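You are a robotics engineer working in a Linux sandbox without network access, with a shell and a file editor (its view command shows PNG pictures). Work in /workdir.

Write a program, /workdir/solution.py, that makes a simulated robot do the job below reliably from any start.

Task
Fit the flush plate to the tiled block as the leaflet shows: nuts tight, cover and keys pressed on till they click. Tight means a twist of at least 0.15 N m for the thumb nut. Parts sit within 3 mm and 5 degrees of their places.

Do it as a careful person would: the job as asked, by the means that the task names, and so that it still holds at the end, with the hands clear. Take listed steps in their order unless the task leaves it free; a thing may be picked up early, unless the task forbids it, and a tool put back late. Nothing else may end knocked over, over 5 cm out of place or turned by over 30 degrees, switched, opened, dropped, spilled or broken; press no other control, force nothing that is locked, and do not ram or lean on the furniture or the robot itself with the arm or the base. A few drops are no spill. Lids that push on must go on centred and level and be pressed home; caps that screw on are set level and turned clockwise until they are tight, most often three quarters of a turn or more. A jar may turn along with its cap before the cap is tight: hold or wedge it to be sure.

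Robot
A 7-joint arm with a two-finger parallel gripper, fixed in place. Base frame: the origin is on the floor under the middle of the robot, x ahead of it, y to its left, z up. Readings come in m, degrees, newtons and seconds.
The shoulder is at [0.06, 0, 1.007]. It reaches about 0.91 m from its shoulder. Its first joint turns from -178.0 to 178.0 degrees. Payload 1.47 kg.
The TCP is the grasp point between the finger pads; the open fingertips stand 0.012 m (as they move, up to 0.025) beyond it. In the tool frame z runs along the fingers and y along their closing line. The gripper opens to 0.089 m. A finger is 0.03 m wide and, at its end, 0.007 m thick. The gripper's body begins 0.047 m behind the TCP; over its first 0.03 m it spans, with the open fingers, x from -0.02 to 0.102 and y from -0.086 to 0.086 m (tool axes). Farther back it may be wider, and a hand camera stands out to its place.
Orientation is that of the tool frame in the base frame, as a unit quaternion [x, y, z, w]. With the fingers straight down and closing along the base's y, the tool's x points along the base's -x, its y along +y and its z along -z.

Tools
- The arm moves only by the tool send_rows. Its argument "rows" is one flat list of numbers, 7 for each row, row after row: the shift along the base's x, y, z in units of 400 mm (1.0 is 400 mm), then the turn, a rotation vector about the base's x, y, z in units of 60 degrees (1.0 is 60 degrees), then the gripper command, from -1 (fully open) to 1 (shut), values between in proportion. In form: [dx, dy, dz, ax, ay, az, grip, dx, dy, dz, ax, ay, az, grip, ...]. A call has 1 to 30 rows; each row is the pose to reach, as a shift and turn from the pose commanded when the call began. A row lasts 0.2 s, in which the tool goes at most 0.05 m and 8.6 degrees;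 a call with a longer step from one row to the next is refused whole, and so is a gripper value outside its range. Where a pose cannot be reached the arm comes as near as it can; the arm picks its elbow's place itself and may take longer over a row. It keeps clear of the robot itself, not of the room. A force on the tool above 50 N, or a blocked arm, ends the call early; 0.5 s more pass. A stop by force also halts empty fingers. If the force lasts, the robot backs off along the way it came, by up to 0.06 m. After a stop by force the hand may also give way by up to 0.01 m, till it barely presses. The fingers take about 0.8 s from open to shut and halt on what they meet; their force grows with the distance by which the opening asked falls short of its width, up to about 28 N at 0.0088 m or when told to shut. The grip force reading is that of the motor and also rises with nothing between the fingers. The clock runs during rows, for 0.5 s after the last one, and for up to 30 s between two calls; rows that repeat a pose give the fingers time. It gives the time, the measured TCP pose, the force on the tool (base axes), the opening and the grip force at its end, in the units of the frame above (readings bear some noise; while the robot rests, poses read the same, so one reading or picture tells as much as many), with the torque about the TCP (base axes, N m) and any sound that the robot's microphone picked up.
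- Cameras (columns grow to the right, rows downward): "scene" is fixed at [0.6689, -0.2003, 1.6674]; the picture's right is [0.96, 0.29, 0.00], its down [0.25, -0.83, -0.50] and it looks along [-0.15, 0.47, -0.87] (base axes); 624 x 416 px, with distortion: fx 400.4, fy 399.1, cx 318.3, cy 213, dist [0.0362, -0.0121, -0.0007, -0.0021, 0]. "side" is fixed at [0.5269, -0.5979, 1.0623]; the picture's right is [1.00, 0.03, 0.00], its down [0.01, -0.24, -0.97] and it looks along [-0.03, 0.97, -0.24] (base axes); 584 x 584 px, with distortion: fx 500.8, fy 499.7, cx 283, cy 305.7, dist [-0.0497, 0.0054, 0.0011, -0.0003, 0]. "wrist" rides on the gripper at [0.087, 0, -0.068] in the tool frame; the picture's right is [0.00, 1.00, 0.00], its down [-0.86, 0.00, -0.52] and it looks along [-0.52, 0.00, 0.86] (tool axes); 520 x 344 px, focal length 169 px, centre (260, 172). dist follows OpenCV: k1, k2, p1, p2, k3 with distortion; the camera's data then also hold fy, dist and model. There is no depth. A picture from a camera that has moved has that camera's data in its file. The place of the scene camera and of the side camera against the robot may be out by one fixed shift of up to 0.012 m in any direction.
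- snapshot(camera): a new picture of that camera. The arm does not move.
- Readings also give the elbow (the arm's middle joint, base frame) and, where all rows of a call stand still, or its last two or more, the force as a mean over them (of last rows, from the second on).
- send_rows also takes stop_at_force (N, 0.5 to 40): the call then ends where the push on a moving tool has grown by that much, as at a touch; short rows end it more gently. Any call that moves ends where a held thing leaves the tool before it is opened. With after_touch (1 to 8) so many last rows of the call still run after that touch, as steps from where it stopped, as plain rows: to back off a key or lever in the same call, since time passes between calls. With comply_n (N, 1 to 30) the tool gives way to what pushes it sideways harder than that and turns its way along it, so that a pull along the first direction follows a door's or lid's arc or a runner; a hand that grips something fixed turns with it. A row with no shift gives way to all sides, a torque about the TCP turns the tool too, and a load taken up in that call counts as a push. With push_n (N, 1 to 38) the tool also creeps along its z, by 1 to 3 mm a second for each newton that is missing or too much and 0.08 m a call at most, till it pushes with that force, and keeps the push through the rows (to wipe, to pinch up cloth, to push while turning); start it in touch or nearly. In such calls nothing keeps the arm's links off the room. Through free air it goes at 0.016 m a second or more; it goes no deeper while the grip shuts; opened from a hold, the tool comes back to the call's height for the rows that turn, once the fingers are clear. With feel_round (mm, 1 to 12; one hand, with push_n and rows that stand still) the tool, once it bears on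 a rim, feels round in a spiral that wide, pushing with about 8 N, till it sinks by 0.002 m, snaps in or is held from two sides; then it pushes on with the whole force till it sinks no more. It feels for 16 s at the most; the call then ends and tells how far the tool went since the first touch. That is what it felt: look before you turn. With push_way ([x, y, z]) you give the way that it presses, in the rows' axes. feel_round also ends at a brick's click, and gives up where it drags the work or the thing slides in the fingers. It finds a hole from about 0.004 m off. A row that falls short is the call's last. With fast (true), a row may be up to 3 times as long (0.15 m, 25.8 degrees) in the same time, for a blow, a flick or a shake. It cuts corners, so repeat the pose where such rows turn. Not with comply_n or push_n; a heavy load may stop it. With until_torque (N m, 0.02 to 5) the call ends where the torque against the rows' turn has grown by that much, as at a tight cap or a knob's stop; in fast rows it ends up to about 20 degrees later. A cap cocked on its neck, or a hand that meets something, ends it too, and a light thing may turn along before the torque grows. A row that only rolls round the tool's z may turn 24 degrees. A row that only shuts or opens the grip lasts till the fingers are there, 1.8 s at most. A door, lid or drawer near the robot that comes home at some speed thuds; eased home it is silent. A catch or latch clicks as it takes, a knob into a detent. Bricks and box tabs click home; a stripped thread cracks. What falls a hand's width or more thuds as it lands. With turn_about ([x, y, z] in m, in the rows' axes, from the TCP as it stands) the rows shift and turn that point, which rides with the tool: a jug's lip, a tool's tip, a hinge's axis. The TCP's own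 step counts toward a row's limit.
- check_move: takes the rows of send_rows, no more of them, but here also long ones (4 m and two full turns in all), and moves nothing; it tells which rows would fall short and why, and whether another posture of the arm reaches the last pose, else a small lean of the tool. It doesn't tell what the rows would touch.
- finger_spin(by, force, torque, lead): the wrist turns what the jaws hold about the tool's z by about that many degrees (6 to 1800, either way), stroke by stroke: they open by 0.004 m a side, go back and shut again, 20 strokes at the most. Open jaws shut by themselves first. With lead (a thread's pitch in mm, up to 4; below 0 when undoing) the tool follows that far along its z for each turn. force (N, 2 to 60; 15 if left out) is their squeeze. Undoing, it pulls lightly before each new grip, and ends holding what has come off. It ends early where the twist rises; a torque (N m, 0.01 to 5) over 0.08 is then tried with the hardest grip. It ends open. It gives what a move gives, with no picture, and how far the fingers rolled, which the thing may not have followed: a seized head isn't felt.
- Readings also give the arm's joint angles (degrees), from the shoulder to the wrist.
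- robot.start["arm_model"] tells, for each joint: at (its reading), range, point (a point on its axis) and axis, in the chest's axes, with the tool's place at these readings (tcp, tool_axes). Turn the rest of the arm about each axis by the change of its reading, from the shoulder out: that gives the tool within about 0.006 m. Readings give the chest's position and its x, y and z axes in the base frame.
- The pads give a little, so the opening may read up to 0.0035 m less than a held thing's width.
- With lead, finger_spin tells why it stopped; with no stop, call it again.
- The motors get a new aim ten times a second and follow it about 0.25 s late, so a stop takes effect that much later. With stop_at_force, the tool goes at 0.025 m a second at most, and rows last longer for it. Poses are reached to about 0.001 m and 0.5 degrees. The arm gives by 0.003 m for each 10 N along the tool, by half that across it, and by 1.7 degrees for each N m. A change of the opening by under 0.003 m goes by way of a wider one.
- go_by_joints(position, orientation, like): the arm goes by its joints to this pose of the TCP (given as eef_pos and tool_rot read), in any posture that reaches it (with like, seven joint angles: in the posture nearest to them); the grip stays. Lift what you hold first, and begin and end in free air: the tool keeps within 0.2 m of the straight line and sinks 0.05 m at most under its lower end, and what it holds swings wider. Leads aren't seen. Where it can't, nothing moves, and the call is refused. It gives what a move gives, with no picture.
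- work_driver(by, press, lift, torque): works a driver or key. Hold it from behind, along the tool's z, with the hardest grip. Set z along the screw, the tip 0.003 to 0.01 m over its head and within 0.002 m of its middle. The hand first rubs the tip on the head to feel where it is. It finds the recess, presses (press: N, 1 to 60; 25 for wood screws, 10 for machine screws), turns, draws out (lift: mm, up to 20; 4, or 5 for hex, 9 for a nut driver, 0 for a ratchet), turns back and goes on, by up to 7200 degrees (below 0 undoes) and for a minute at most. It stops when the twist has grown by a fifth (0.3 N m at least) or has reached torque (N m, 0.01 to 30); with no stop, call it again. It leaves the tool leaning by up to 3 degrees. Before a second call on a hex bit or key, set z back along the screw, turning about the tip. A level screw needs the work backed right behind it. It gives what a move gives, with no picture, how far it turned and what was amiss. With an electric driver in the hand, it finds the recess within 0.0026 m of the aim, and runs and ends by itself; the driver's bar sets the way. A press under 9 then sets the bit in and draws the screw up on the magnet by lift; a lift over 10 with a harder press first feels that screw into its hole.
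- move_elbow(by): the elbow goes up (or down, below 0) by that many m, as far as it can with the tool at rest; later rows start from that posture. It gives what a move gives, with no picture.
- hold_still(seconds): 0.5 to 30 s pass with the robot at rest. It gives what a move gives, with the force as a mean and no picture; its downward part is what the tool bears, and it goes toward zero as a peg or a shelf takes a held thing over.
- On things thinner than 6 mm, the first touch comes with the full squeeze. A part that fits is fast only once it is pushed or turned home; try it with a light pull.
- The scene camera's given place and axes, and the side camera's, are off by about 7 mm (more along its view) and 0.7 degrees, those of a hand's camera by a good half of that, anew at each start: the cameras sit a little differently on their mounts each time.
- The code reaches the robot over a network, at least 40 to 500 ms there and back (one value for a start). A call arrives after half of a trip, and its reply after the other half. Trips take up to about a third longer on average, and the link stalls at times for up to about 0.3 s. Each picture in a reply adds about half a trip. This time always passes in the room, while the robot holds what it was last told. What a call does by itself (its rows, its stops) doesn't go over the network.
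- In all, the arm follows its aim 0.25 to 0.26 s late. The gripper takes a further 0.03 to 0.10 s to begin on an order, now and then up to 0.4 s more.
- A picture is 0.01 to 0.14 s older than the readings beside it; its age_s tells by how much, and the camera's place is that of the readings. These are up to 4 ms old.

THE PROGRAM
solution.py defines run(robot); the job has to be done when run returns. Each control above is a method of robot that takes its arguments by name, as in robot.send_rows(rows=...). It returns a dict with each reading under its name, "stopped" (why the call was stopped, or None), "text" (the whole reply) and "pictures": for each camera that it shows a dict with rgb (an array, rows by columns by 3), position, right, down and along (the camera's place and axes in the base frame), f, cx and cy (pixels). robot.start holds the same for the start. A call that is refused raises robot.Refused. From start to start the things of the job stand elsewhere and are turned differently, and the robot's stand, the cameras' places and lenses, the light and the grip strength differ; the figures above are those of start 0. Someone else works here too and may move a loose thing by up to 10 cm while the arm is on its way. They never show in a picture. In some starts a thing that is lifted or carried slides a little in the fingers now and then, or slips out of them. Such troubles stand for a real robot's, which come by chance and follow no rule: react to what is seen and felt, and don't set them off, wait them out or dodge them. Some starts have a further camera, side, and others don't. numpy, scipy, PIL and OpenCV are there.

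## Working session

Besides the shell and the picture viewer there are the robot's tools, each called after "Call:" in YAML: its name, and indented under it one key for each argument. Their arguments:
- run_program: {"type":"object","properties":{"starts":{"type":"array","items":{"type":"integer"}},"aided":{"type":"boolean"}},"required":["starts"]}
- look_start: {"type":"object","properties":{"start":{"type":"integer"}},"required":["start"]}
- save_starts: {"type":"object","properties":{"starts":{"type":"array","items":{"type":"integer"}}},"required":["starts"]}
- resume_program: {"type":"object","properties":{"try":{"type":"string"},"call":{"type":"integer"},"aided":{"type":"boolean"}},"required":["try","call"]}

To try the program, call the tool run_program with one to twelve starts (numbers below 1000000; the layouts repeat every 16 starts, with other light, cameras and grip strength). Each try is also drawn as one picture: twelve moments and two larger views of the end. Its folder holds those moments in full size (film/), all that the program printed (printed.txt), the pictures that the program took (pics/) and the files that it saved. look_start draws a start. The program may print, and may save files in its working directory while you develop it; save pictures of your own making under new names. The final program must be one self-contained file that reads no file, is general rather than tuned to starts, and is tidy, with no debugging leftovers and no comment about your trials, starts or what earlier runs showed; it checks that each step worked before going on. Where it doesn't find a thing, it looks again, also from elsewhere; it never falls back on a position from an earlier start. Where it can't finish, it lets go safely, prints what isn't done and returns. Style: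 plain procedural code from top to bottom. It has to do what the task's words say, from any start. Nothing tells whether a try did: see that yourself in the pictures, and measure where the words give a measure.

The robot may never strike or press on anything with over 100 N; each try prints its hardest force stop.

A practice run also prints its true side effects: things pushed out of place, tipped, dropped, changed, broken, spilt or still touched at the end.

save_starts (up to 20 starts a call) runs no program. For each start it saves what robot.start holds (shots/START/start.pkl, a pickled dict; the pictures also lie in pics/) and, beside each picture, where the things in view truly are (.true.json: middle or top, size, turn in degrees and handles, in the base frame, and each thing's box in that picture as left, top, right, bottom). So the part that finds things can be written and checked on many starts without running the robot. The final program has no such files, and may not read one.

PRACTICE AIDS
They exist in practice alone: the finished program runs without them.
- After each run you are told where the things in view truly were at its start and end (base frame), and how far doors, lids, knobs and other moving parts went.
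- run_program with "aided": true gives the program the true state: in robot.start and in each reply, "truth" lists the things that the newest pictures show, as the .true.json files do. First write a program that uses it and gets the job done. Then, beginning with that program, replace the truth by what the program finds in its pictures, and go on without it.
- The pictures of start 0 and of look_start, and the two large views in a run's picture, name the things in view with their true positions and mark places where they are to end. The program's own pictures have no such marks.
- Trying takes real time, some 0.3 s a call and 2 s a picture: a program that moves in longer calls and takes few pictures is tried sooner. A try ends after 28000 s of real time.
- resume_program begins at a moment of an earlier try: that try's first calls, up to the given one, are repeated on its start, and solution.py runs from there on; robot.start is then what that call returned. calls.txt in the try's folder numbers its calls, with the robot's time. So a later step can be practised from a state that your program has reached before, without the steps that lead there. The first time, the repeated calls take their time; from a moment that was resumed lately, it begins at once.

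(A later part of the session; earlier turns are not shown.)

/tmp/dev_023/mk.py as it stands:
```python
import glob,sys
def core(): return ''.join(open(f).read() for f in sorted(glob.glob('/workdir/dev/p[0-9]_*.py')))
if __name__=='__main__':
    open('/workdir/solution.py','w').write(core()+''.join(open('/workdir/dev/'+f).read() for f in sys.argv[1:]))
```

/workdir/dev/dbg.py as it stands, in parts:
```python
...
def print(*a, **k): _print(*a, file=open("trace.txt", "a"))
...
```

```bash
cd /workdir/dev; cat p8_work.py p9_run.py; cat dbg.py x9.py mk.py tc.py
```

```text
# ---------------------------------------------------------------- taking and carrying

def least_match(kind):
    """The share of a part's outline that a picture must show where the part is thought to be."""
    return 0.55 if kind in LARGE else 0.4


def drawn_back(T, distance):
    """The tool pose that far above T, in a direction along the pads."""
    return shifted(T, *(distance * unit((0, 0, 1) - T[:3, 1] * T[2, 1])))


def hover(thing, plan):
    """Brings the open hand to just over the place where it is to grip."""
    state["grip"] = plan["width"] + 2 * plan["spare"]
    travel(drawn_back(thing["pose"] @ plan["pose"], 28), within=3)


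def refit(thing, views):
    """Measures the thing in all the views. Where the newest one does not show it, it is to be sought once more."""
    kind = thing["kind"]
    if kind.endswith("rod"):
        quality, T = max(spot_rods(views, kind, thing["pose"][:3, 3], 30), key=lambda one: one[0], default=(0, thing["pose"]))
        rest = floor_at(T[:3, 3], kind) + HEIGHTS[kind]
        T = shifted(T, z=(rest - T[2, 3]) * (abs(rest - T[2, 3]) < 2.5))
    else:
        slack = (3, 3, 2, 2, 2, 0 if kind == "nut" else 3)
        T, quality = fit_thing(views, kind, thing["pose"], slack, (8, 5, 3, 2, 1.5, 1.5))
        quality = min(quality, fit_thing(views[-1:], kind, T, (0.01,) * 6, (1.5, 1.5))[1])
    trace("refit", kind, T, quality); truth(kind, T)
    if quality >= least_match(kind):
        thing["pose"] = T if lean(T) > (5.5 if kind.endswith("rod") else 4) else pose(*T[:3, 3], heading(T[:, 0]))
    elif all(gap(thing["pose"], missed)[0] > 4 for missed in thing["missed"]):
        thing["missed"].append(thing["pose"])
        raise Trouble("the %s is not where it was" % kind)


def close_on(plan):
    """Shuts the fingers hard on a part that is to be fitted; step by step and lightly on one held by an edge."""
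    width = 0 if plan["final"] or plan["width"] < 8 else plan["width"]
    set_opening(max(0, width - 5))
    while state["grip"] > 0 and state["opening"] < state["grip"] + 4:
        set_opening(max(0, state["opening"] - 5))


def take(thing, view, goals):
    """Measures the thing from further sides and grips it; gives the plan that it follows."""
    kind, views = thing["kind"], [view]
    if kind.endswith("rod"):
        views.append(look_across(thing))
        refit(thing, views)
    hover(thing, choose_plan(thing, goals))
    views.append(snapshot())
    if share_in_sight(state["tool"], thing, views[-1]) > 0.4:
        refit(thing, views)
    plan = choose_plan(thing, goals)
    trace("plan", plan["final"], plan["cost"], plan["width"], plan["spare"], f1(hand_angles(inv(state["block"]) @ thing["pose"] @ plan["pose"])), f1(apply(plan["pose"], (0, 0, finger_length(plan["width"])))), plan["goal"])
    thing["failed"].append(plan["pose"])
    hover(thing, plan)
    target = thing["pose"] @ plan["pose"]
    go_exactly(drawn_back(target, 16))
    feel_to(target, 5)
    if state["tool"][2, 3] > target[2, 3] + 1:
        feel_to(target, 4)
    trace("down", target)
    if gap(state["tool"], target)[0] > 3:
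        raise Trouble("the fingers met something beside the %s" % kind)
    close_on(plan)
    if not (plan["width"] - 4 if plan["final"] else 3.5) < state["opening"] < plan["width"] + (2.5 if plan["final"] else 5):
        raise Trouble("the fingers did not close on the %s" % kind)
    seat = inv(plan["pose"])
    x, _, z = (inv(state["tool"]) @ thing["pose"] - seat)[:3, 3]
    state.update(held=(thing, shifted(seat, x, 0, z)), width=state["opening"], taken_at=state["tool"])
    if plan["final"] and not kind.endswith("rod") and see_hold()[1] < least_match(kind):
        raise Trouble("the fingers do not hold the %s as planned" % kind)
    if plan["final"]:
        thing["failed"].pop()
    return plan


def held_pose():
    return state["tool"] @ state["held"][1]


def tool_for(T):
    """The tool pose that puts the held thing at T."""
    return T @ inv(state["held"][1])


def still_gripped():
    return state["opening"] > state["width"] - 3


def see_hold():
    """The held thing's pose in the tool's frame as a new picture shows it, and how well it matches."""
    thing, seat = state["held"]
    view = snapshot()
    axes = view["tool"] @ pose(*seat[:3, 3])
    slack = (1, 0.3, 2, 0.3, 3, 0.3)
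    fits = []
    for slide in (0, 4, 8, -4):
        T, quality = fit_thing([view], thing["kind"], view["tool"] @ pose(z=slide) @ seat, slack, (6, 4, 3, 2, 1.5, 1.5), axes)
        fits.append((quality - gap(T, view["tool"] @ seat)[0] / 40, quality, T))
        if fits[-1][0] > 0.7:
            break
    _, quality, T = max(fits, key=lambda fit: fit[0])
    trace("hold q", quality, "shift", f1((inv(view["tool"]) @ T - seat)[:3, 3]), "turn", f1(Rotation.from_matrix((inv(view["tool"]) @ T @ inv(seat))[:3, :3]).as_rotvec(degrees=True)), *held_truth(thing, view["tool"] @ seat))
    return inv(view["tool"]) @ T, quality


def check_hold():
    """Makes sure that the thing is still in the fingers, and notes it if it has slid there."""
    thing, seat = state["held"]
    kind = thing["kind"]
    if not still_gripped():
        raise Trouble("the %s slipped out of the fingers" % kind)
    seen, quality = see_hold()
    if quality < least_match(kind):
        raise Trouble("the %s has moved too far in the fingers" % kind)
    across = np.linalg.norm(np.cross((seen - seat)[:3, 3], unit(seat[:3, 3] - MOUNT[:3, 3])))
    if across > 0.8 or gap(seen, seat)[1] > (1 if kind in LARGE else 3):
        state["held"] = thing, seen
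        trace("SLID", across)


def lift(height=14.0):
    go(shifted(state["aim"], z=height), stride=7)


def let_go(spare=3.0):
    state["held"][0]["pose"] = held_pose()
    state["held"] = None
    set_opening(state["width"] + 2 * spare)
    go_by_joints(shifted(state["tool"], z=12), state["reply"]["joint angles"])
    go(shifted(state["aim"], z=14))


def set_down(tool, place):
    """Lowers the held thing till it touches near that tool pose, and leaves it lying at place."""
    thing = state["held"][0]
    if max(gap(state["tool"], tool)) > 3:
        lift()
        travel(shifted(tool, z=20), within=3)
        feel_to(shifted(tool, z=-4), 3)
    trace("set down", held_pose())
    let_go()
    thing["pose"] = place


def recover(thing):
    """After a mishap: frees the hand, and puts what it still holds back where it lay."""
    note(state["robot"].hold_still(seconds=0.5))
    if state["held"] and still_gripped():
        set_down(state["taken_at"], thing["pose"])
    elif state["held"]:
        place, start = held_pose()[:3, 3], thing["pose"][:3, 3]
        state["held"] = None
        thing.update(pose=None, way=list(np.linspace(place, start, int(np.linalg.norm(place - start) / 150 + 1.7))))
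        lift(25)
    else:
        set_opening(min(max(state["grip"], state["opening"] + 5), FULL_OPENING))
        lift(30)


# ---------------------------------------------------------------- fitting the parts

def fitted_pose(kind):
    """The measured pose of a fitted part, level and facing the same way as the block."""
    local = inv(state["block"]) @ poses_of(kind)[0]
    return state["block"] @ pose(local[0, 3], local[1, 3], 0, wrap(2 * heading(local[:, 0])) / 2)


def seat_of(kind, x):
    """Where the part is to end."""
    base, y, z = SEATS[kind]
    return (state["block"] if base == "block" else fitted_pose(base)) @ pose(x, y, z, roll=-90 * kind.endswith("rod"))


def goals_for(kind, seat):
    """The poses at which the hand may leave the part, each with a cost."""
    if kind.endswith("rod"):
        return [(pose(*seat[:2, 3], seat[2, 3] + rise, azimuth(seat[:3, 3]) + 90 + yaw, 0, -90), abs(abs(yaw) - 85) / 10 + rise / 3)
                for yaw in (70, 85, 100, -70, -85, -100) for rise in (2, 16, 20, 24)]
    if kind == "nut":
        return [(seat @ pose(z=6, yaw=yaw), 0) for yaw in range(0, 360, 60)]
    return [(seat @ pose(yaw=yaw), 0) for yaw in range(0, 360, SYMMETRY[kind])]


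def insert(kind, goal):
    """Lowers the held part into its place; where it catches, it lifts it, looks and feels again."""
    entry, enough = ENTRIES[kind]
    lift()
    travel(tool_for(shifted(goal, z=entry + 8)), within=3)
    for attempt in range(4):
        check_hold()
        go_exactly(tool_for(shifted(goal, z=entry + 1.5)))
        touched = feel_to(tool_for(shifted(goal, z=-1.5)), 5)
        trace("lowered", held_pose())
        if kind == "nut" and not touched and not feel_to(tool_for(shifted(goal, z=-5)), 5) and still_gripped():
            state["held"][0]["pose"] = state["held"][0]["pose"] @ NUT_FLIP
            raise Trouble("the nut is upside down, for its thread does not meet the stud's")
        if attempt and held_pose()[2, 3] - goal[2, 3] > enough:
            push(6, 0.4, feel_round=2 + attempt)
            trace("felt", held_pose(), state["reply"]["text"].split("chest axes")[1][50:200].replace("\n", " "))
        if held_pose()[2, 3] - goal[2, 3] <= enough and still_gripped():
            return
        go(tool_for(shifted(goal, z=entry + 6)), stride=5)
    raise Trouble("the %s does not go into its place" % kind)


def insert_rod(goal):
    """Lowers the held rod into its hole; where the tip lands beside the hole, it probes close by."""
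    over = shifted(goal, z=state["block"][2, 3] + 41 - goal[2, 3])
    lift()
    travel(tool_for(shifted(over, z=6)), within=3)
    for along, across in ((0, 0), (2.5, 0), (-2.5, 0), (0, 2), (0, -2), (5, 0), (-5, 0)):
        aside = along * goal[:3, 2] + across * goal[:3, 0]
        go_exactly(tool_for(shifted(over, *aside)))
        feel_to(tool_for(shifted(goal, *aside + (0, 0, -1.5))), 3)
        trace("lowered", held_pose(), along, across)
        if not still_gripped():
            raise Trouble("the rod slipped out of the fingers")
        if held_pose()[2, 3] - state["block"][2, 3] < 33 or held_pose()[2, 3] < goal[2, 3] + 1:
            if along or across:
                feel_to(tool_for(shifted(goal, *aside / 2)), 3)
            return
    raise Trouble("the rod does not go into its hole")


def press(point, force):
    """Presses on a point with the tips of the shut fingers."""
    T = hand(point + (0, 0, finger_length(0)), heading(state["block"][:, 1]))
    state["grip"] = 0
    travel(shifted(T, z=14), within=3)
    go_exactly(shifted(T, z=2.5))
    push(min(force, 4), 1.2)
    push(force)
    trace("pressed", force)
    go(shifted(T, z=14), stride=7)


def clicked():
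    return 2 * sum(sound in ("snap", "click") for sound in state["sounds"]) > len(state["sounds"])


def click_on(kind, seat):
    """Presses the part till it is heard to click."""
    for x, force in ((0, 6), (0, 10), (-12, 12), (12, 12), (0, 16)):
        if not clicked():
            press(apply(seat, (3.1 + 7 * x if kind == "cover" else x, 0, 0)), force + 4 * (kind == "cover"))
    if not clicked():
        raise Trouble("the %s does not click on" % kind)


def screw_down():
    """Turns the held nut down its stud till the twist has reached its mark twice in a row."""
    state["held"][0]["pose"] = held_pose()
    state["held"], tight = None, 0
    for _ in range(8):
        reply = note(state["robot"].finger_spin(by=90 if tight else 1440, force=15, torque=NUT_TORQUE, lead=1.0))
        state["grip"] = 34
        trace("spun", reply["fingers rolled"], f1(hand_angles(state["tool"])), reply["joint angles"][6])
        if reply["stopped"] and "twist" not in reply["stopped"]:
            break
        tight = tight + 1 if reply["stopped"] and (abs(reply["fingers rolled"]) < 30 or not tight) else 0
        if tight == 2:
            return lift(25)
    raise Trouble("the nut does not get tight")


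def misfit(thing, seat):
    """How far the part is from its seat: across, upward, and in its angle."""
    kind = thing["kind"]
    off = inv(seat) @ thing["pose"]
    shift = (thing["pose"] - seat)[:3, 3]
    if kind.endswith("rod"):
        angle = np.degrees(np.arccos(np.clip(off[1, 1], -1, 1)))
    else:
        half = SYMMETRY[kind] / 2
        angle = max(lean(off), abs((heading(off[:, 0]) + half) % (2 * half) - half))
    return np.linalg.norm(shift[:2]), shift[2], angle


def measure_fit(thing, seat):
    """Measures the part from two sides; tells whether it sits in its place."""
    kind = thing["kind"]
    views = [snapshot()]
    state["grip"] = FULL_OPENING
    travel(camera_on(seat[:3, 3], 150, azimuth(seat[:3, 3]) + 40, 20))
    views.append(snapshot())
    slack = (2, 4, 2, 0.5, 0, 0.5) if kind.endswith("rod") else (2, 2, 3, 3, 3, 0 if kind == "nut" else 2)
    fits = [fit_thing(views, kind, start, slack, (5, 3, 2, 1.5, 1.5)) for start in (seat, thing["pose"])]
    thing["pose"], quality = max(fits, key=lambda fit: fit[1])
    across, up, angle = misfit(thing, seat)
    trace("measured", kind, thing["pose"], quality, "off", across, up, angle); truth(kind, seat)
    return quality > 0.5 and np.hypot(across, max(up, -up / 2)) < (2.9 if kind.endswith("rod") else 2.2) and angle < 4


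def put_in(kind, goal, seat):
    """Brings the held part to its seat and leaves it there."""
    state["sounds"] = []
    if kind.endswith("rod"):
        insert_rod(goal)
    elif kind != "nut" or np.linalg.norm((held_pose() - seat)[:2, 3]) > 4:
        insert(kind, goal)
    if kind == "nut":
        return screw_down()
    if kind == "cover":
        push(10)
    let_go()


def fit_once(thing, seat):
    """One go at fitting the part; tells whether it then sits in its place."""
    kind, fell = thing["kind"], "way" in thing
    view = locate(thing)
    across, up, angle = misfit(thing, seat)
    if kind == "nut" or not fell or across > 2.5 or up > 6 or angle > 6:
        plan = take(thing, view, goals_for(kind, seat))
        if not plan["final"]:
            set_down(tool_for(plan["goal"]), laid_at(plan["goal"][:3, 3], kind, plan["goal"]))
            thing["failed"] = []
            return False
        put_in(kind, plan["goal"], seat)
    if kind in CLICKING:
        click_on(kind, seat)
    return measure_fit(thing, seat)


def fit_part(kind, x):
    """Does one step of the leaflet, and tries again where something goes wrong."""
    loose = [thing for thing in state["things"] if thing["kind"] == kind and not thing["settled"]]
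    thing = min(loose, key=lambda thing: np.inf if thing["pose"] is None else gap(thing["pose"], seat_of(kind, x))[0])
    reason, shaken = "the %s does not sit in its place" % kind, False
    for attempt in range(16):
        try:
            if shaken:
                recover(thing)
                shaken = False
            if attempt % 4 == 3:
                recheck_block()
            seat = seat_of(kind, x)
            if fit_once(thing, seat):
                level = pose(*thing["pose"][:2, 3], seat[2, 3], heading(thing["pose"][:, 0]))
                return thing.update(settled=True, pose=seat if kind.endswith("rod") else level)
        except (Trouble, state["robot"].Refused) as trouble:
            reason, shaken = str(trouble), True
            trace("TROUBLE", reason); truth(kind); give_up_early(reason)
    raise Trouble(reason)


# ---------------------------------------------------------------- the job

def set_up(robot):
    start = robot.start
    kinds = ["board", "board", "holder"] + [kind for kind, _ in STEPS]
    state.update(robot=robot, arm=start["arm_model"], chest=pose(*(1000 * np.array(start["chest position"]))), mount=MOUNT,
                 calibrated=False, grip=FULL_OPENING, offsets=[np.zeros(3)], held=None, sounds=[],
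                 things=[{"kind": kind, "pose": None, "settled": False, "failed": [], "missed": []} for kind in kinds])
    note(start)


def withdraw():
    """Puts down what the hand still holds, and leaves the empty hand high over the table."""
    try:
        if state["held"]:
            recover(state["held"][0])
        if state["calibrated"]:
            unwind()
    except (Trouble, state["robot"].Refused) as trouble:
        print("The hand could not be drawn back: %s." % trouble)


def run(robot):
    set_up(robot)
    left = list(STEPS)
    try:
        measure_block()
        survey()
        while left:
            fit_part(*left[0])
            del left[0]
        print("The flush plate is fitted.")
    except Exception as trouble:
        print("Stopped: %s. Not done: %s." % (trouble, ", ".join(kind for kind, _ in left)))
    withdraw()
import warnings; warnings.simplefilter("ignore")
import pickle, time, traceback
_print = print
def print(*a, **k): _print(*a, file=open("trace.txt", "a"))
KEEP = ("mount", "calibrated", "block", "table", "grey", "tool", "aim", "grip", "opening", "things", "offsets", "held", "arm", "chest", "width")
RNG = np.random.default_rng()
class Logged:
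    """dev only: logs calls and saves pictures"""
    def __init__(self, robot):
        self.robot, self.start, self.Refused, self.n = robot, robot.start, robot.Refused, 0
    def __getattr__(self, name):
        def call(**kw):
            try:
                if name == "send_rows" and state.get("inject") and state["held"] and len(kw["rows"]) > 41 and "stop_at_force" not in kw:
                    rows = np.array(kw["rows"]).reshape(-1, 7); state["inject"] -= 1
                    k = RNG.integers(1, len(rows)); rows = rows[:k + 3]; rows[k:, 6] = max(-1, 1 - 2 * (state["opening"] + 7) / 89)
                    self.robot.send_rows(rows=rows.ravel().tolist()); self.n += 1
                    r = dict(self.robot.send_rows(rows=[0, 0, 0, 0, 0, 0, 1.0]), stopped="INJECTED drop at row %d of %d" % (k, len(kw["rows"]) // 7))
                else:
                    r = getattr(self.robot, name)(**kw)
            except self.Refused as e:
                open("log.txt", "a").write("REFUSED %s %s\n" % (name, e)); raise
            self.n += 1
            short = {k: (len(v) // 7 if k == "rows" else v) for k, v in kw.items()}
            with open("log.txt", "a") as f:
                f.write("#%d %s %s [%s]\n" % (self.n, name, short, state.get("tag")))
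                if name != "snapshot":
                    f.write("   " + r["text"].split("truth")[0].replace("\n", " | ")[:1100] + "\n")
            if "heard" in r["text"]: print("   HEARD", self.n, name, r.get("heard"))
            if name == "snapshot":
                state["truth"] = r.get("truth")
                rec = dict(n=self.n, pic=r["pictures"][kw["camera"]], w=state["opening"], truth=r.get("truth"), tag=state.get("tag"), t=state["reply"]["time_s"], eef=state["reply"]["eef_pos"],
                           st={k: v for k, v in state.items() if k in KEEP})
                self.k = getattr(self.__dict__.get("kk"), "real", 0); self.kk = self.k + 1
                with open("shots%02d.pkl" % (self.k // 50), "ab") as f: pickle.dump(rec, f)
            return r
        return call
def f1(v): return np.round(np.asarray(v, float), 1).tolist()
def rel(T):
    L = inv(state["block"]) @ T
    return f1(L[:3, 3]), f1(Rotation.from_matrix(L[:3, :3]).as_euler("ZYX", degrees=True))
def trace(*a):
    r = state["reply"]
    a = [("%s %s" % rel(x)) if isinstance(x, np.ndarray) and x.shape == (4, 4) else round(float(x), 2) if isinstance(x, (float, np.floating)) else x for x in a]
    print("#%d %.0fs" % (state["robot"].n, r["time_s"]), *a, "| tcp", rel(state["tool"])[0] if "block" in state else r["eef_pos"], "F", f1(state["force"]), "w", f1(state["opening"]), (r["stopped"] or "")[:40], r.get("heard", ""))
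TN={"rocker":"rocker","guide plate":"guide plate","frame":"mounting frame","nut":"thumb nut","red rod":"push rod","blue rod":"push rod","cover":"cover plate","large key":"large flush key","small key":"small flush key"}
def tc(t): return 1000 * np.array(t["centre"]) + np.mean(state["offsets"], 0)
def truth(kind=None, near=None):
    for t in state.get("truth") or []:
        if (t["name"] == TN[kind] if kind else t["name"] in TN.values()) and (near is None or np.linalg.norm(tc(t) - near[:3, 3]) < 30):
            print("   truth", t["name"], f1(apply(inv(state["block"]), tc(t))), "yaw", f1(wrap(t["yaw"] - heading(state["block"][:, 0]))), "tilt", t["tilt"], "z", f1(1000 * np.array(t["foot_top_z"]) - 786))
def held_truth(thing, T):
    k = thing["kind"]
    mid = apply(T, {"rocker": (0, 0, -8), "guide plate": (0, 0, 3.1), "frame": (0, 0, 3.5), "nut": (0, 0, -5.5), "cover": (0, 0, -11.9)}.get(k, (0, 14, 0) if "rod" in k else (0, 0, -8)))
    ts = [t for t in state.get("truth") or [] if t["name"] == TN[k]]
    if not ts: return ()
    t = min(ts, key=lambda t: np.linalg.norm(tc(t) - mid))
    return "TRUE", f1(state["tool"][:3, :3].T @ (tc(t) - mid)), "tilt", t["tilt"]
def give_up_early(reason):
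    state.setdefault("troubles", []).append((state.get("step"), reason[:60]))
    if state["troubles"].count(state["troubles"][-1]) >= 4: raise RuntimeError("often: " + reason)
def save(label):
    d = {k: v for k, v in state.items() if k not in ("robot", "reply")}; d["n"] = state["robot"].n
    pickle.dump(d, open("state_%s_%d.pkl" % (label, d["n"]), "wb"))
def begin(robot, resume=None):
    robot = Logged(robot)
    if resume:
        state.update(pickle.load(open("/workdir/runs/" + resume, "rb")), robot=robot); robot.n = state["n"]
        aim = state["aim"]
        note(robot.start if "eef_pos" in robot.start else robot.hold_still(seconds=0.5), aim)
    else:
        set_up(robot)


_run, _fit_part, _survey = run, fit_part, survey
def fit_part(kind, x):
    state.update(step=state.get("step", -1) + 1, tag=kind); save("step%d" % state["step"]); trace("STEP", state["step"], kind, 0)
    try:
        _fit_part(kind, x)
    except BaseException:
        print(traceback.format_exc()[-900:]); trace("STEPFAIL", kind); raise
def survey():
    _survey()
    print("survey:", *["%s %s;" % (t["kind"], rel(t["pose"])[0] if t["pose"] is not None else None) for t in state["things"]])
def give_up_early(reason):
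    state.setdefault("troubles", []).append((state.get("step"), reason[:40]))
    if state["troubles"].count(state["troubles"][-1]) >= 5: raise RuntimeError("five times: " + reason)
def run(robot):
    _run(Logged(robot))
    trace("END"); truth()
    _print(open("trace.txt").read().count("BY ROWS"), [l for l in open("trace.txt") if l.startswith(("Stopped", "The "))], state.get("troubles"))
import ast,glob,sys
DEV=('trace','truth','give_up_early')
def core(): return ''.join(open(f).read() for f in sorted(glob.glob('/workdir/dev/p[0-9]_*.py')))
def tidy():
    src=core(); drop=set(); keep=set()
    for node in ast.walk(ast.parse(src)):
        if isinstance(node,ast.Expr) and isinstance(node.value,ast.Call) and getattr(node.value.func,'id','') in DEV:
            drop|=set(range(node.lineno,node.end_lineno+1))
    out=''.join(l for i,l in enumerate(src.splitlines(True),1) if i not in drop)
    ast.parse(out); assert not any(w+'(' in out for w in DEV+('f1','held_truth'))
    return out
if __name__=='__main__':
    open('/workdir/solution.py','w').write(core()+''.join(open('/workdir/dev/'+f).read() for f in sys.argv[1:]) if sys.argv[1:] else tidy())
# tc.py run pattern n [pattern2]: very compact trace: plan/locate/refit/trouble with true tilt
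import sys,re
L=open('/workdir/runs/%s/trace.txt'%sys.argv[1]).read().split('\n'); i=next(i for i,l in enumerate(L) if sys.argv[2] in l); out=[]
r=lambda s:re.sub(r'(-?\d+)\.\d(?=[],])',r'\1',s).replace(', ',',')
for l in L[i:]:
    if len(out)>int(sys.argv[3]): break
    l=l.split(' | tcp')[0]
    m=re.match(r'(#\d+) \d+s (\S+) ?(.*)',l)
    if l.startswith('   truth') and out and 'T:' not in out[-1][-30:] and ('refit' in out[-1] or 'fallen' in out[-1] or 'TROUBLE' in out[-1]): out[-1]+=' T:'+r(re.sub(r'.*?(\[.*?\]) yaw (\S+) tilt (\d+).*',r'\1 t\3',l))
    elif m and m.group(2) not in('down','fallen?','hold','set','spun','pressed','block'):
        t=r(re.sub(r'^(large key|small key|red rod|blue rod|guide plate|rocker|nut|frame|cover) ','',m.group(3)))
        if m.group(2)=='plan': t=re.sub(r'\] \[.*','] ',t,count=1)+'-> '+t[t.rindex('[',0,t.rindex('[')):]
        out.append('%s %s %s'%(m.group(1),m.group(2),t[:110]))
print('\n'.join(out))
```

```bash
cd /workdir/dev; python3 tc.py 035_start120 "STEP 6" 70; grep -n "stopped\|Stopped" /workdir/runs/035_start120/log.txt | cut -c1-260 | head -30; tail -15 /workdir/runs/035_start120/trace.txt
```

```text
#155 STEP 6 red rod 0
#157 locate [139,55,-39] [-25,0,-3] 5 0.95
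#159 refit [139,56,-39] [-29,0,1] 0.99 T:[146,68,-38] t91
#163 refit [139,56,-39] [-29,0,0] 0 T:[146,68,-38] t91
#163 TROUBLE the red rod is not where it was T:[146,68,-38] t91
#168 locate [139,55,-39] [-29,0,0] 5 0.92
#170 refit [139,56,-39] [-29,0,3] 0.92 T:[146,68,-38] t91
#172 refit [139,56,-39] [-29,0,0] 0 T:[146,68,-38] t91
#172 plan False 71.3 40 6 [-180,18,-0] -> [-228,-147,-31] [-86,0,0]
#185 TROUBLE the fingers did not close on the red rod T:[146,68,-38] t91
#188 TROUBLE the arm did not get where it was sent (stopped in row 3: the held thing left the tool; the commanded pose is n T:[146,68,-38] t91
#195 locate [139,64,-39] [-33,0,-0] 5 0.64
#197 refit [139,64,-39] [-34,-0,2] 0.99 T:[147,76,-38] t91
#202 refit [139,64,-39] [-34,0,2] 0.99 T:[147,76,-38] t91
#202 plan False 83.35 39 6 [0,0,-0] -> [-228,-147,-31] [-176,0,0]
#208 TROUBLE the arm did not get where it was sent (stopped in row 2: the held thing left the tool; the commanded pose is n T:[147,76,-38] t91
#214 fallen [139,68,-38] [-48,0,8] T:[150,79,-35] t98
#216 locate [139,69,-38] [-48,0,8] 5 0.95
#218 refit [139,69,-39] [-48,0,10] 0.92 T:[150,79,-35] t98
#220 refit [139,69,-39] [-48,0,10] 0.92 T:[150,79,-35] t98
#220 plan False 41.3 6 6 [-138,0,-0] -> [-228,-147,-30] [-131,0,10]
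#233 locate [-228,-146,-32] [-131,0,10] 5 1.0
#235 refit [-228,-147,-33] [-131,0,0] 0.98 T:[-217,-156,-32] t91
#239 refit [-228,-147,-33] [-131,0,0] 0.98 T:[-217,-156,-32] t91
#239 plan True 17.86 14 6 [138,-18,-0] -> [-25,-0,27] [114,0,-90]
#249 lowered [-25,-0,25] [114,-0,-90] 0 0
#256 measured [-25,0,7] [-125,0,-89] 0.97 off 0.75 0.89 0.14
#256 STEP 7 blue rod 0
#258 locate [382,-91,-33] [-119,-0,0] 5 0.99
#260 refit [382,-91,-33] [-118,0,2] 0.98 T:[394,-98,-32] t91
#264 refit [382,-91,-33] [-118,0,2] 0.98 T:[394,-98,-32] t91
#264 plan False 38.11 43 6 [76,0,-0] -> [-228,-147,-31] [-86,0,0]
#280 locate [-227,-150,-33] [-88,0,1] 4 0.57
#282 refit [-227,-150,-33] [-88,0,2] 1.0 T:[-213,-149,-32] t91
#284 refit [-227,-150,-33] [-88,0,0] 1.0 T:[-213,-149,-32] t91
#284 plan True 16.75 14 6 [-178,-18,-0] -> [26,-0,23] [-81,0,-90]
#294 lowered [26,-0,21] [-81,0,-90] 0 0
#301 measured [26,0,8] [-121,0,-89] 0.99 off 0.58 1.19 0.07
#301 STEP 8 cover 0
#303 locate [297,34,-16] [-0,-0,0] 2 0.92
#305 refit [297,34,-16] [-0,0,-0] 0.94 T:[297,35,-27] t0
#305 plan True 9.32 11.8 6 [89,-10,-0] -> [-0,0,23] [-0,0,0]
#317 lowered [0,-0,23] [-0,-0,0]
#324 measured [0,-0,23] [-0,0,0] 0.97 off 1.18 -0.1 0.21
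#324 STEP 9 large key 0
#326 locate [-9,-155,-29] [80,0,-0] 2 1.0
#328 refit [-10,-155,-29] [80,0,0] 1.0 T:[-9,-155,-37] t0
#328 plan True 10.32 64 6 [80,0,-0] -> [-28,-0,30] [179,0,0]
#339 lowered [-29,0,31] [-179,0,0]
#353 measured [-28,-0,29] [-0,0,1] 0.94 off 0.14 -0.18 1.23
#353 STEP 10 small key 0
#355 locate [107,-149,-29] [106,0,-0] 2 1.0
#357 refit [107,-149,-30] [106,-0,0] 1.0 T:[107,-149,-37] t0
#357 plan True 10.29 64 6 [106,0,-0] -> [28,-0,30] [179,0,0]
#369 lowered [28,-0,30] [-179,0,0]
#380 measured [28,-0,30] [0,0,0] 0.92 off 0.36 0.0 0.76
#382 END 
54:   time_s: 74.2 | eef_pos: [0.5387, 0.1712, 0.788] | tool_rot: [1.0, 0.001, 0.001, 0.001] | force: [-0.5, -0.5, 0.6] | torque: [0.03, 0.06, 0.02] | width: 0.0163 | grasp_force: 28.1 | joint angles: [66.3, 33.6, -49.3, 117.6, 36.3, 45.0, -5.3] | elbow: [0.17
94:   time_s: 110.5 | eef_pos: [0.5369, 0.1199, 0.7877] | tool_rot: [1.0, -0.002, -0.001, 0.002] | force: [0.2, 1.2, 1.0] | torque: [0.0, 0.01, -0.01] | width: 0.0158 | grasp_force: 27.6 | joint angles: [6.6, 20.3, 7.6, 123.3, -4.7, 36.7, 17.7] | elbow: [0.209
172:   time_s: 177.2 | eef_pos: [0.4913, 0.146, 0.8166] | tool_rot: [0.708, 0.706, 0.0, 0.0] | force: [-0.8, 0.5, 0.1] | torque: [0.12, -0.09, 0.05] | width: 0.0119 | grasp_force: 28.0 | joint angles: [29.5, 11.1, -10.8, 130.9, 3.4, 38.3, -73.7] | elbow: [0.15
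210:   time_s: 208.9 | eef_pos: [0.5401, 0.2272, 0.8231] | tool_rot: [0.991, 0.132, -0.002, 0.0] | force: [-1.0, 0.0, 0.0] | torque: [0.01, 0.03, -0.01] | width: 0.0239 | grasp_force: 28.5 | joint angles: [48.2, 24.3, -24.7, 112.7, 13.9, 46.0, 0.6] | elbow: [0
216:   time_s: 357.9 | eef_pos: [0.5403, 0.2271, 0.8166] | tool_rot: [0.983, -0.184, 0.002, -0.002] | force: [0.8, -0.5, 0.5] | mean force: [0.2, -0.05, -0.12] | torque: [-0.01, 0.03, -0.02] | width: 0.0342 | grasp_force: 0.1 | joint angles: [34.7, 22.9, -10.1
218:   time_s: 369.3 | eef_pos: [0.5407, 0.2269, 0.8166] | tool_rot: [0.979, -0.203, 0.002, -0.001] | force: [-1.0, -0.1, 0.5] | mean force: [0.29, 0.03, -0.21] | torque: [0.02, -0.05, 0.01] | width: 0.0342 | grasp_force: 0.1 | joint angles: [34.9, 23.0, -10.2
250:   time_s: 400.1 | eef_pos: [0.5399, 0.063, 0.8229] | tool_rot: [1.0, -0.002, 0.001, 0.001] | force: [-0.6, 0.4, -0.5] | torque: [0.03, 0.04, -0.01] | width: 0.0234 | grasp_force: 27.9 | joint angles: [15.5, 14.7, -8.1, 124.4, 2.9, 41.0, 5.7] | elbow: [0.1
256:   time_s: 550.2 | eef_pos: [0.5407, 0.0624, 0.8179] | tool_rot: [0.948, -0.317, -0.005, -0.007] | force: [0.6, 0.6, -0.1] | mean force: [0.07, 0.02, -0.31] | torque: [-0.01, -0.01, 0.04] | width: 0.0346 | grasp_force: 0.1 | joint angles: [33.6, 17.3, -27.
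258:   time_s: 561.7 | eef_pos: [0.5411, 0.0621, 0.818] | tool_rot: [0.937, -0.349, -0.005, -0.005] | force: [0.2, -0.4, -0.2] | mean force: [0.1, -0.07, -0.02] | torque: [0.03, 0.0, 0.0] | width: 0.0346 | grasp_force: 0.1 | joint angles: [33.8, 17.3, -27.3, 1
304:   time_s: 657.6 | eef_pos: [0.6088, -0.0078, 0.7745] | tool_rot: [0.697, 0.699, 0.11, -0.113] | force: [0.7, -0.7, 1.0] | mean force: [-0.71, -1.2, 3.61] | torque: [0.0, -0.02, 0.05] | width: 0.0314 | grasp_force: 1.3 | joint angles: [-14.6, 32.5, 9.1, 10
324:   time_s: 671.0 | eef_pos: [0.6089, -0.0075, 0.7795] | tool_rot: [0.698, 0.698, 0.112, -0.111] | force: [-0.7, -0.8, 0.9] | torque: [0.0, 0.04, 0.01] | width: 0.0039 | grasp_force: 0.0 | joint angles: [-14.9, 31.8, 9.3, 107.4, 18.9, 44.8, -110.7] | elbow:
345:   time_s: 706.3 | eef_pos: [0.6166, 0.0002, 0.8029] | tool_rot: [0.711, -0.703, -0.017, 0.005] | force: [1.1, -1.4, -0.2] | torque: [0.08, 0.13, 0.0] | width: 0.0582 | grasp_force: 1.0 | joint angles: [-6.6, 29.5, 7.1, 105.1, -3.5, 47.4, 91.4] | elbow: [0
360:   time_s: 733.0 | eef_pos: [0.6148, -0.0004, 0.7777] | tool_rot: [0.708, -0.706, 0.001, 0.001] | force: [0.7, -0.9, 1.7] | torque: [0.0, -0.05, -0.04] | width: 0.0338 | grasp_force: 0.4 | joint angles: [-5.3, 30.9, 5.7, 108.1, -4.7, 41.2, 93.0] | elbow: [
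395:   time_s: 799.8 | eef_pos: [0.3774, 0.3554, 0.7813] | tool_rot: [0.912, 0.411, 0.0, -0.001] | force: [0.5, -0.7, 0.2] | torque: [0.04, -0.02, 0.02] | width: 0.006 | grasp_force: 26.9 | joint angles: [22.8, 20.7, 25.3, 126.7, -15.0, 35.3, 10.5] | elbow: [0
477:   time_s: 887.5 | eef_pos: [0.3808, 0.3558, 0.773] | tool_rot: [0.987, 0.159, -0.002, -0.001] | force: [-0.2, 0.0, 1.0] | torque: [0.02, -0.01, -0.01] | width: 0.0425 | grasp_force: 10.1 | joint angles: [12.3, 25.0, 35.5, 125.5, -24.2, 36.2, 46.8] | elbow
556:   time_s: 954.8 | eef_pos: [0.5428, 0.1421, 0.8284] | tool_rot: [0.996, -0.001, -0.087, 0.001] | force: [-3.6, -0.2, -1.3] | torque: [-0.05, -0.49, -0.04] | width: 0.0115 | grasp_force: 27.9 | joint angles: [10.0, 23.3, 5.9, 108.8, 0.3, 57.7, 15.6] | elbo
594:   time_s: 984.5 | eef_pos: [0.5399, 0.1743, 0.8317] | tool_rot: [0.707, 0.708, -0.001, 0.001] | force: [-0.5, 0.1, 0.6] | torque: [-0.02, -0.01, 0.0] | width: 0.0638 | grasp_force: 27.7 | joint angles: [-15.9, 22.5, 38.0, 117.2, -19.1, 46.4, -56.7] | elbo
648:   time_s: 1026.0 | eef_pos: [0.5394, 0.1175, 0.8306] | tool_rot: [0.706, 0.708, 0.0, 0.0] | force: [0.0, 0.3, 0.2] | torque: [0.0, -0.03, -0.01] | width: 0.064 | grasp_force: 27.7 | joint angles: [2.1, 15.6, 12.0, 121.8, -4.7, 43.0, -72.9] | elbow: [0.190
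#380 1042s measured small key [28.0, -0.5, 30.0] [0.0, 0.6, 0.5] 0.92 off 0.36 0.0 0.76 | tcp [51.8, -17.5, 81.9] F [-0.1, 0.3, 0.4] w 88.6  
   truth small flush key [28.3, -0.9, 22.1] yaw 0.0 tilt 0 z [14.0, 30.0]
The flush plate is fitted.
#382 1046s END | tcp [51.4, -17.8, 146.4] F [-0.1, -0.7, 0.1] w 88.6  
   truth rocker [-25.7, 11.1, -17.9] yaw 0.0 tilt 0 z [-26.0, -10.0]
   truth push rod [-24.7, 0.1, -6.9] yaw -129.0 tilt 0 z [-28.0, 14.0]
   truth rocker [25.3, 10.1, -17.9] yaw 0.0 tilt 0 z [-26.0, -10.0]
   truth push rod [26.3, 0.1, -6.9] yaw -97.0 tilt 0 z [-28.0, 14.0]
   truth guide plate [0.3, 0.1, 3.1] yaw 0.0 tilt 0 z [-5.0, 11.0]
   truth mounting frame [-0.7, 0.1, 7.1] yaw 0.0 tilt 0 z [0.0, 15.0]
   truth thumb nut [-81.7, 0.1, 9.1] yaw 88.0 tilt 0 z [4.0, 15.0]
   truth thumb nut [82.3, -0.8, 9.1] yaw 161.0 tilt 0 z [4.0, 15.0]
   truth cover plate [0.3, -0.9, 12.1] yaw 0.0 tilt 0 z [0.0, 24.0]
   truth large flush key [-28.7, 0.1, 22.1] yaw 0.0 tilt 0 z [14.0, 30.0]
   truth small flush key [28.3, -0.9, 22.1] yaw 0.0 tilt 0 z [14.0, 30.0]
```

```bash
cd /workdir/runs/035_start120; ls; python3 - <<'E'
import re
L=open('log.txt').read().split('\n')
for i,l in enumerate(L):
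    m=re.search(r'force: \[(.*?)\]',l)
    if m:
        f=[float(x) for x in m.group(1).split(',')]
        st=re.findall(r'stopped[^|]*',l)
        if max(map(abs,f))>8 or (st and 'twist' not in st[0]): print(L[i-1][:110],f,[s[:150] for s in st])
E
grep -n "63" calls.txt | head; cat printed.txt | tail -5
```

```text
calls.txt
film
film.png
log.txt
pics
printed.txt
shots00.pkl
shots01.pkl
solution.py
state_step0_20.pkl
state_step10_353.pkl
state_step1_42.pkl
state_step2_63.pkl
state_step3_85.pkl
state_step4_108.pkl
state_step5_132.pkl
state_step6_155.pkl
state_step7_256.pkl
state_step8_301.pkl
state_step9_324.pkl
trace.txt
#34 send_rows {'rows': 5, 'stop_at_force': 5} [rocker] [-0.5, -0.5, 0.6] ["stopped in row 5: the force on the tool changed by as much as was asked; the commanded pose now lies on the row's line, as far along as the tool got"]
#57 send_rows {'rows': 5, 'stop_at_force': 5} [rocker] [0.2, 1.2, 1.0] ["stopped in row 5: the force on the tool changed by as much as was asked; the commanded pose now lies on the row's line, as far along as the tool got"]
#102 send_rows {'rows': 4, 'stop_at_force': 5} [frame] [-0.8, 0.5, 0.1] ["stopped in row 4: the force on the tool changed by as much as was asked; the commanded pose now lies on the row's line, as far along as the tool got"]
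#124 send_rows {'rows': 2, 'stop_at_force': 5} [nut] [-1.0, 0.0, 0.0] ["stopped in row 2: the force on the tool changed by as much as was asked; the commanded pose now lies on the row's line, as far along as the tool got"]
#147 send_rows {'rows': 2, 'stop_at_force': 5} [nut] [-0.6, 0.4, -0.5] ["stopped in row 2: the force on the tool changed by as much as was asked; the commanded pose now lies on the row's line, as far along as the tool got"]
#178 send_rows {'rows': 1} [red rod] [0.7, -0.7, 1.0] ['stopped in row 1: the held thing left the tool; the commanded pose is now the measured one']
#188 send_rows {'rows': 5} [red rod] [-0.7, -0.8, 0.9] ['stopped in row 3: the held thing left the tool; the commanded pose is now the measured one']
#198 send_rows {'rows': 5} [red rod] [-5.7, -0.8, 21.1] []
#199 send_rows {'rows': 1} [red rod] [-14.7, 1.1, 41.6] []
#200 send_rows {'rows': 1} [red rod] [1.1, -1.4, -0.2] ['stopped in row 1: the force on the tool passed its limit at 63 N (the readings are from after the stop); the commanded pose is now the measured one']
#208 send_rows {'rows': 2} [red rod] [0.7, -0.9, 1.7] ['stopped in row 2: the held thing left the tool; the commanded pose is now the measured one']
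#228 send_rows {'rows': 6, 'stop_at_force': 3} [red rod] [0.5, -0.7, 0.2] ["stopped in row 6: the force on the tool changed by as much as was asked; the commanded pose now lies on the row's line, as far along as the tool got"]
#273 send_rows {'rows': 6, 'stop_at_force': 3} [blue rod] [-0.2, 0.0, 1.0] ["stopped in row 6: the force on the tool changed by as much as was asked; the commanded pose now lies on the row's line, as far along as the tool got"]
#317 send_rows {'rows': 5, 'stop_at_force': 5} [cover] [-3.6, -0.2, -1.3] ["stopped in row 5: the force on the tool changed by as much as was asked; the commanded pose now lies on the row's line, as far along as the tool got"]
#339 send_rows {'rows': 4, 'stop_at_force': 5} [large key] [-0.5, 0.1, 0.6] ["stopped in row 4: the force on the tool changed by as much as was asked; the commanded pose now lies on the row's line, as far along as the tool got"]
#369 send_rows {'rows': 4, 'stop_at_force': 5} [small key] [0.0, 0.3, 0.2] ["stopped in row 4: the force on the tool changed by as much as was asked; the commanded pose now lies on the row's line, as far along as the tool got"]
29:29 63.1 s snapshot
63:63 117.5 s snapshot
93:93 163.8 s go_by_joints
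152:152 563.5 s send_rows
153:153 563.8 s snapshot
163:163 597.6 s snapshot
171:171 633.2 s send_rows
172:172 633.5 s snapshot
182:182 663.2 s send_rows
219:219 763.5 s send_rows
0 ['The flush plate is fitted.\n'] [(6, 'the red rod is not where it was'), (6, 'the fingers did not close on the red rod'), (6, 'the arm did not get where it was sent (s'), (6, 'the arm did not get where it was sent (s')]
```

```bash
cd /workdir/runs/035_start120; sed -n '/#172 .*plan/,/#233/p' trace.txt | grep -v "fallen?" | cut -c1-250
```

```text
#172 633s plan False 71.3 40 6 [-180.0, 18.0, -0.0] [-0.6, 13.1, 1.8] [-228.5, -147.2, -31.2] [-86.6, 0.0, 0.0] | tcp [151.3, 69.0, 13.6] F [0.0, 0.8, 0.0] w 52.2  
#176 655s down [152.4, 67.8, -14.5] [180.0, -18.0, 180.0] | tcp [152.0, 68.3, -13.9] F [0.3, 0.8, -0.4] w 52.2  
#185 667s TROUBLE the fingers did not close on the red rod | tcp [153.7, 69.2, -10.1] F [0.7, -0.8, 3.7] w 0.0  
   truth push rod [146.3, 68.1, -38.9] yaw 156.0 tilt 91 z [-47.0, -31.0]
   truth push rod [393.4, -97.8, -32.9] yaw -119.0 tilt 91 z [-41.0, -25.0]
#188 671s TROUBLE the arm did not get where it was sent (stopped in row 3: the held thing left the tool; the commanded pose is now the measured one) | tcp [152.8, 69.0, -6.4] F [-0.7, -0.8, 0.9] w 3.9 stopped in row 3: the held thing left th 
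   truth push rod [146.3, 68.1, -38.9] yaw 156.0 tilt 91 z [-47.0, -31.0]
   truth push rod [393.4, -97.8, -32.9] yaw -119.0 tilt 91 z [-41.0, -25.0]
#193 678s block again [-0.1, 0.0, 0.0] [0.0, 0.0, 0.0] 0.98 | tcp [12.6, -37.7, 150.7] F [0.5, 0.8, -0.4] w 88.2  
#195 681s locate red rod [139.1, 64.1, -39.0] [-33.8, 0.0, -0.2] 5 0.64 | tcp [139.4, 17.1, 76.9] F [-0.5, 0.2, 0.3] w 88.2  
#197 685s refit red rod [139.2, 64.3, -39.0] [-34.1, -0.0, 2.8] 0.99 | tcp [152.1, 68.6, 51.6] F [0.4, -0.5, -0.2] w 88.2  
   truth push rod [147.3, 76.1, -38.9] yaw 148.0 tilt 91 z [-48.0, -29.0]
#202 707s refit red rod [139.2, 64.3, -39.0] [-34.2, 0.0, 2.6] 0.99 | tcp [145.6, 75.6, 10.4] F [-0.1, 0.5, 0.1] w 51.1  
   truth push rod [147.3, 76.1, -38.9] yaw 148.0 tilt 91 z [-49.0, -29.0]
#202 707s plan False 83.35 39 6 [0.0, 0.0, -0.0] [-0.2, 12.6, -4.0] [-228.5, -147.2, -31.2] [-176.6, 0.0, 0.0] | tcp [145.6, 75.6, 10.4] F [-0.1, 0.5, 0.1] w 51.1  
#206 730s down [146.1, 74.8, -19.0] [0.0, 0.0, 180.0] | tcp [145.9, 75.0, -20.0] F [-0.4, -0.1, 0.6] w 51.1  
#208 733s TROUBLE the arm did not get where it was sent (stopped in row 2: the held thing left the tool; the commanded pose is now the measured one) | tcp [145.7, 74.9, -8.2] F [0.7, -0.9, 1.7] w 33.8 stopped in row 2: the held thing left th 
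   truth push rod [147.3, 76.1, -38.9] yaw 148.0 tilt 91 z [-49.0, -29.0]
   truth push rod [393.4, -97.8, -32.9] yaw -119.0 tilt 91 z [-41.0, -25.0]
#214 742s fallen [139.0, 68.9, -38.8] [-48.6, 0.0, 8.8] | tcp [102.5, 93.9, 134.6] F [0.8, 0.6, 0.7] w 88.5  
   truth push rod [150.3, 79.1, -35.9] yaw 139.0 tilt 98 z [-49.0, -23.0]
   truth push rod [394.4, -98.8, -32.9] yaw -119.0 tilt 91 z [-41.0, -25.0]
#216 746s locate red rod [139.2, 69.3, -38.8] [-48.6, 0.0, 8.8] 5 0.95 | tcp [139.8, 29.7, 75.4] F [-0.1, -0.6, -0.2] w 88.5  
#218 748s refit red rod [139.5, 69.2, -39.0] [-48.0, 0.0, 10.5] 0.92 | tcp [143.6, 84.7, 53.7] F [1.1, 0.6, -0.2] w 88.5  
   truth push rod [150.3, 79.1, -35.9] yaw 139.0 tilt 98 z [-49.0, -23.0]
#220 764s refit red rod [139.5, 69.1, -39.0] [-48.8, 0.0, 10.1] 0.92 | tcp [158.5, 86.0, 17.3] F [0.2, -0.1, 0.8] w 17.4  
   truth push rod [150.3, 79.1, -35.9] yaw 139.0 tilt 98 z [-49.0, -23.0]
#220 764s plan False 41.3 6 6 [-138.8, 0.0, -0.0] [-0.0, 25.2, -1.5] [-228.5, -147.2, -30.3] [-131.6, 0.0, 10.1] | tcp [158.5, 86.0, 17.3] F [0.2, -0.1, 0.8] w 17.4  
#224 789s down [158.3, 85.6, -11.5] [-138.8, 0.0, 180.0] | tcp [158.1, 85.7, -11.0] F [0.1, 0.4, -0.7] w 17.4  
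#228 800s set down [-228.8, -146.0, -32.3] [-131.5, -0.1, 10.0] | tcp [-210.0, -162.5, -4.6] F [0.5, -0.7, 0.2] w 6.0 stopped in row 6: the force on the tool  
#233 805s locate red rod [-228.4, -146.9, -32.4] [-131.6, 0.0, 10.1] 5 1.0 | tcp [-200.6, -172.2, 76.2] F [-0.6, 0.0, 0.1] w 88.3  
```

```bash
cd /workdir/runs/035_start120; grep -A1 -E "^#(196|197|198|199|200|201|202) " log.txt | cut -c1-420; grep survey trace.txt | head -2; cd /workdir/dev; cat full.py; cat dv.py
```

```text
#196 send_rows {'rows': 16} [red rod]
   time_s: 685.3 | eef_pos: [0.6085, -0.0068, 0.8375] | tool_rot: [-0.502, 0.865, 0.0, -0.001] | force: [0.4, -0.5, -0.2] | torque: [0.0, 0.0, -0.01] | width: 0.0882 | grasp_force: 0.0 | joint angles: [-3.3, 23.7, 2.9, 108.0, -1.6, 48.5, 120.2] | elbow: [0.2259, -0.0082, 1.253] | joints allow a turn about the tool's z of: [60.0, -330.0] | chest position: [-0.0001, -0.0, 1.0071] | chest axes: [[1.0, 0.0, 0.0001], [0.0
#197 snapshot {'camera': 'wrist'} [red rod]
#198 send_rows {'rows': 5} [red rod]
   time_s: 703.7 | eef_pos: [0.6162, 0.0012, 0.8077] | tool_rot: [0.709, -0.705, -0.007, -0.002] | force: [-5.7, -0.8, 21.1] | torque: [0.32, 0.79, 0.07] | width: 0.053 | grasp_force: 6.7 | joint angles: [-6.7, 28.3, 7.3, 106.5, -3.9, 45.8, 92.2] | elbow: [0.2425, -0.0125, 1.2402] | joints allow a turn about the tool's z of: [120.0, -300.0] | chest position: [-0.0005, -0.0, 1.0071] | chest axes: [[1.0, 0.0, 0.0006], 
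#199 send_rows {'rows': 1} [red rod]
   time_s: 705.2 | eef_pos: [0.6164, 0.0013, 0.8062] | tool_rot: [0.71, -0.705, -0.009, 0.003] | force: [-14.7, 1.1, 41.6] | torque: [0.62, 1.56, 0.13] | width: 0.057 | grasp_force: 15.7 | joint angles: [-6.5, 29.0, 7.1, 105.7, -4.1, 46.6, 92.3] | elbow: [0.2488, -0.0137, 1.2369] | joints allow a turn about the tool's z of: [120.0, -300.0] | chest position: [-0.001, -0.0001, 1.0072] | chest axes: [[1.0, 0.0, 0.0011],
#200 send_rows {'rows': 1} [red rod]
   time_s: 706.3 | eef_pos: [0.6166, 0.0002, 0.8029] | tool_rot: [0.711, -0.703, -0.017, 0.005] | force: [1.1, -1.4, -0.2] | torque: [0.08, 0.13, 0.0] | width: 0.0582 | grasp_force: 1.0 | joint angles: [-6.6, 29.5, 7.1, 105.1, -3.5, 47.4, 91.4] | elbow: [0.2539, -0.0172, 1.2364] | joints allow a turn about the tool's z of: [120.0, -300.0] | chest position: [0.0003, -0.0003, 1.0071] | chest axes: [[1.0, 0.0, -0.0003],
#201 send_rows {'rows': 1} [red rod]
   time_s: 707.3 | eef_pos: [0.6155, -0.0003, 0.7963] | tool_rot: [-0.705, 0.709, -0.009, 0.002] | force: [-0.1, 0.5, 0.1] | torque: [0.0, 0.01, 0.02] | width: 0.0511 | grasp_force: 0.0 | joint angles: [-5.4, 28.5, 6.0, 108.7, -5.0, 42.1, 93.9] | elbow: [0.245, -0.0125, 1.2385] | joints allow a turn about the tool's z of: [120.0, -300.0] | chest position: [0.0001, -0.0002, 1.0071] | chest axes: [[1.0, 0.0, -0.0001], 
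#202 snapshot {'camera': 'wrist'} [red rod]
#203 send_rows {'rows': 1} [red rod]
survey: board [-319.5, -48.1, -37.0]; board [295.8, -24.9, -37.0]; holder [380.6, -70.1, -10.1]; rocker [-85.7, -166.5, -30.0]; rocker [-244.3, -139.2, -24.2]; guide plate [-376.7, -129.8, -35.4]; frame [-320.2, 13.8, -36.1]; nut [497.7, 42.3, -35.0]; nut [523.5, -88.9, -35.0]; red rod [139.2, 56.4, -39.0]; blue rod [380.6, -91.1, -33.1]; cover [295.3, 35.2, -16.3]; large key [-10.1, -155.7, -30.1]; small key [107.1, -149.3, -29.9];
import sys; sys.path.insert(0,'/workdir/dev')
from dv import *
ims=[]; cache={}
for a in sys.argv[1:]:
    run,n=a.split(':'); S=cache.get(run) or shots(run); cache[run]=S
    s=min(S,key=lambda s:abs(s['n']-int(n))); v=V(s); im=bgr(v); cv2.putText(im,'%s #%d'%(run[-3:],s['n']),(3,16),0,.6,(0,255,255),1); ims.append(im)
cv2.imwrite('/tmp/a.png',grid(ims,min(len(ims),3)))
import warnings; warnings.simplefilter("ignore")
import mk,pickle,json,time,glob,sys
exec(mk.core())
np.set_printoptions(precision=2,suppress=True,linewidth=200)
def shots(run):
    out=[]
    for name in sorted(glob.glob(f'/workdir/runs/{run}/shots*.pkl')):
      with open(name,'rb') as f:
        while True:
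            try: out.append(pickle.load(f))
            except EOFError: break
    return out
def up(im,k): return cv2.resize(im,None,fx=k,fy=k,interpolation=cv2.INTER_CUBIC)
def bgr(v): return np.ascontiguousarray(np.clip(v['rgb'],0,255).astype(np.uint8)[:,:,::-1])
def grid(ims,n):
    h=max(i.shape[0] for i in ims); w=max(i.shape[1] for i in ims)
    ims=[cv2.copyMakeBorder(i,0,h-i.shape[0],0,w-i.shape[1],cv2.BORDER_CONSTANT) for i in ims]
    while len(ims)%n: ims.append(np.zeros_like(ims[0]))
    return np.vstack([np.hstack(ims[i:i+n]) for i in range(0,len(ims),n)])
def V(s,st=None):
    state.update(st or s['st']); return make_view(s['pic'],s['w'])
def f1(v): return np.round(np.asarray(v, float), 1).tolist()
def rel(T,B=None):
    L = inv(state["block"] if B is None else B) @ T
    return f1(L[:3, 3]), f1(Rotation.from_matrix(L[:3, :3]).as_euler("ZYX", degrees=True))
NAMES={'rocker':'rocker','push rod':'rod','guide plate':'guide plate','mounting frame':'frame','thumb nut':'nut','cover plate':'cover','large flush key':'large key','small flush key':'small key','rocker board':'board','key board':'board'}
def truths(S):
    T={}
    for s in S:
        for t in s['truth'] or []:
            if t['name'] in NAMES: T[t['name'],tuple(t['centre'])]=t
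    return list(T.values())
def tpose(t):
    c=np.array(t['centre'])*1000
    if t['name']=='push rod': return pose(*c,t['yaw'],0,-(t['tilt']-90))@pose(0,-14,0)
    k=NAMES[t['name']]; foot=t['foot_top_z'][0]*1000
    z={'guide plate':foot+4.7,'frame':foot+4,'board':749}.get(k,t['foot_top_z'][1]*1000)
    return pose(c[0],c[1],z,t['yaw'])
def draw(im,v,T,E,k=1,col=(0,0,255)):
    for p in project(v,apply(T,E[:,:3])): cv2.circle(im,tuple(((p+.5)*k).round().astype(int).tolist()),1 if k>1 else 0,col,-1)
VERB=[False]
def trace(*a):
    if VERB[0]: print('   ',*[rel(x) if isinstance(x,np.ndarray) and x.shape==(4,4) else round(float(x),2) if isinstance(x,(float,np.floating)) else x for x in a])
    return []
def truth(*a): pass
def held_truth(*a): return ()
```

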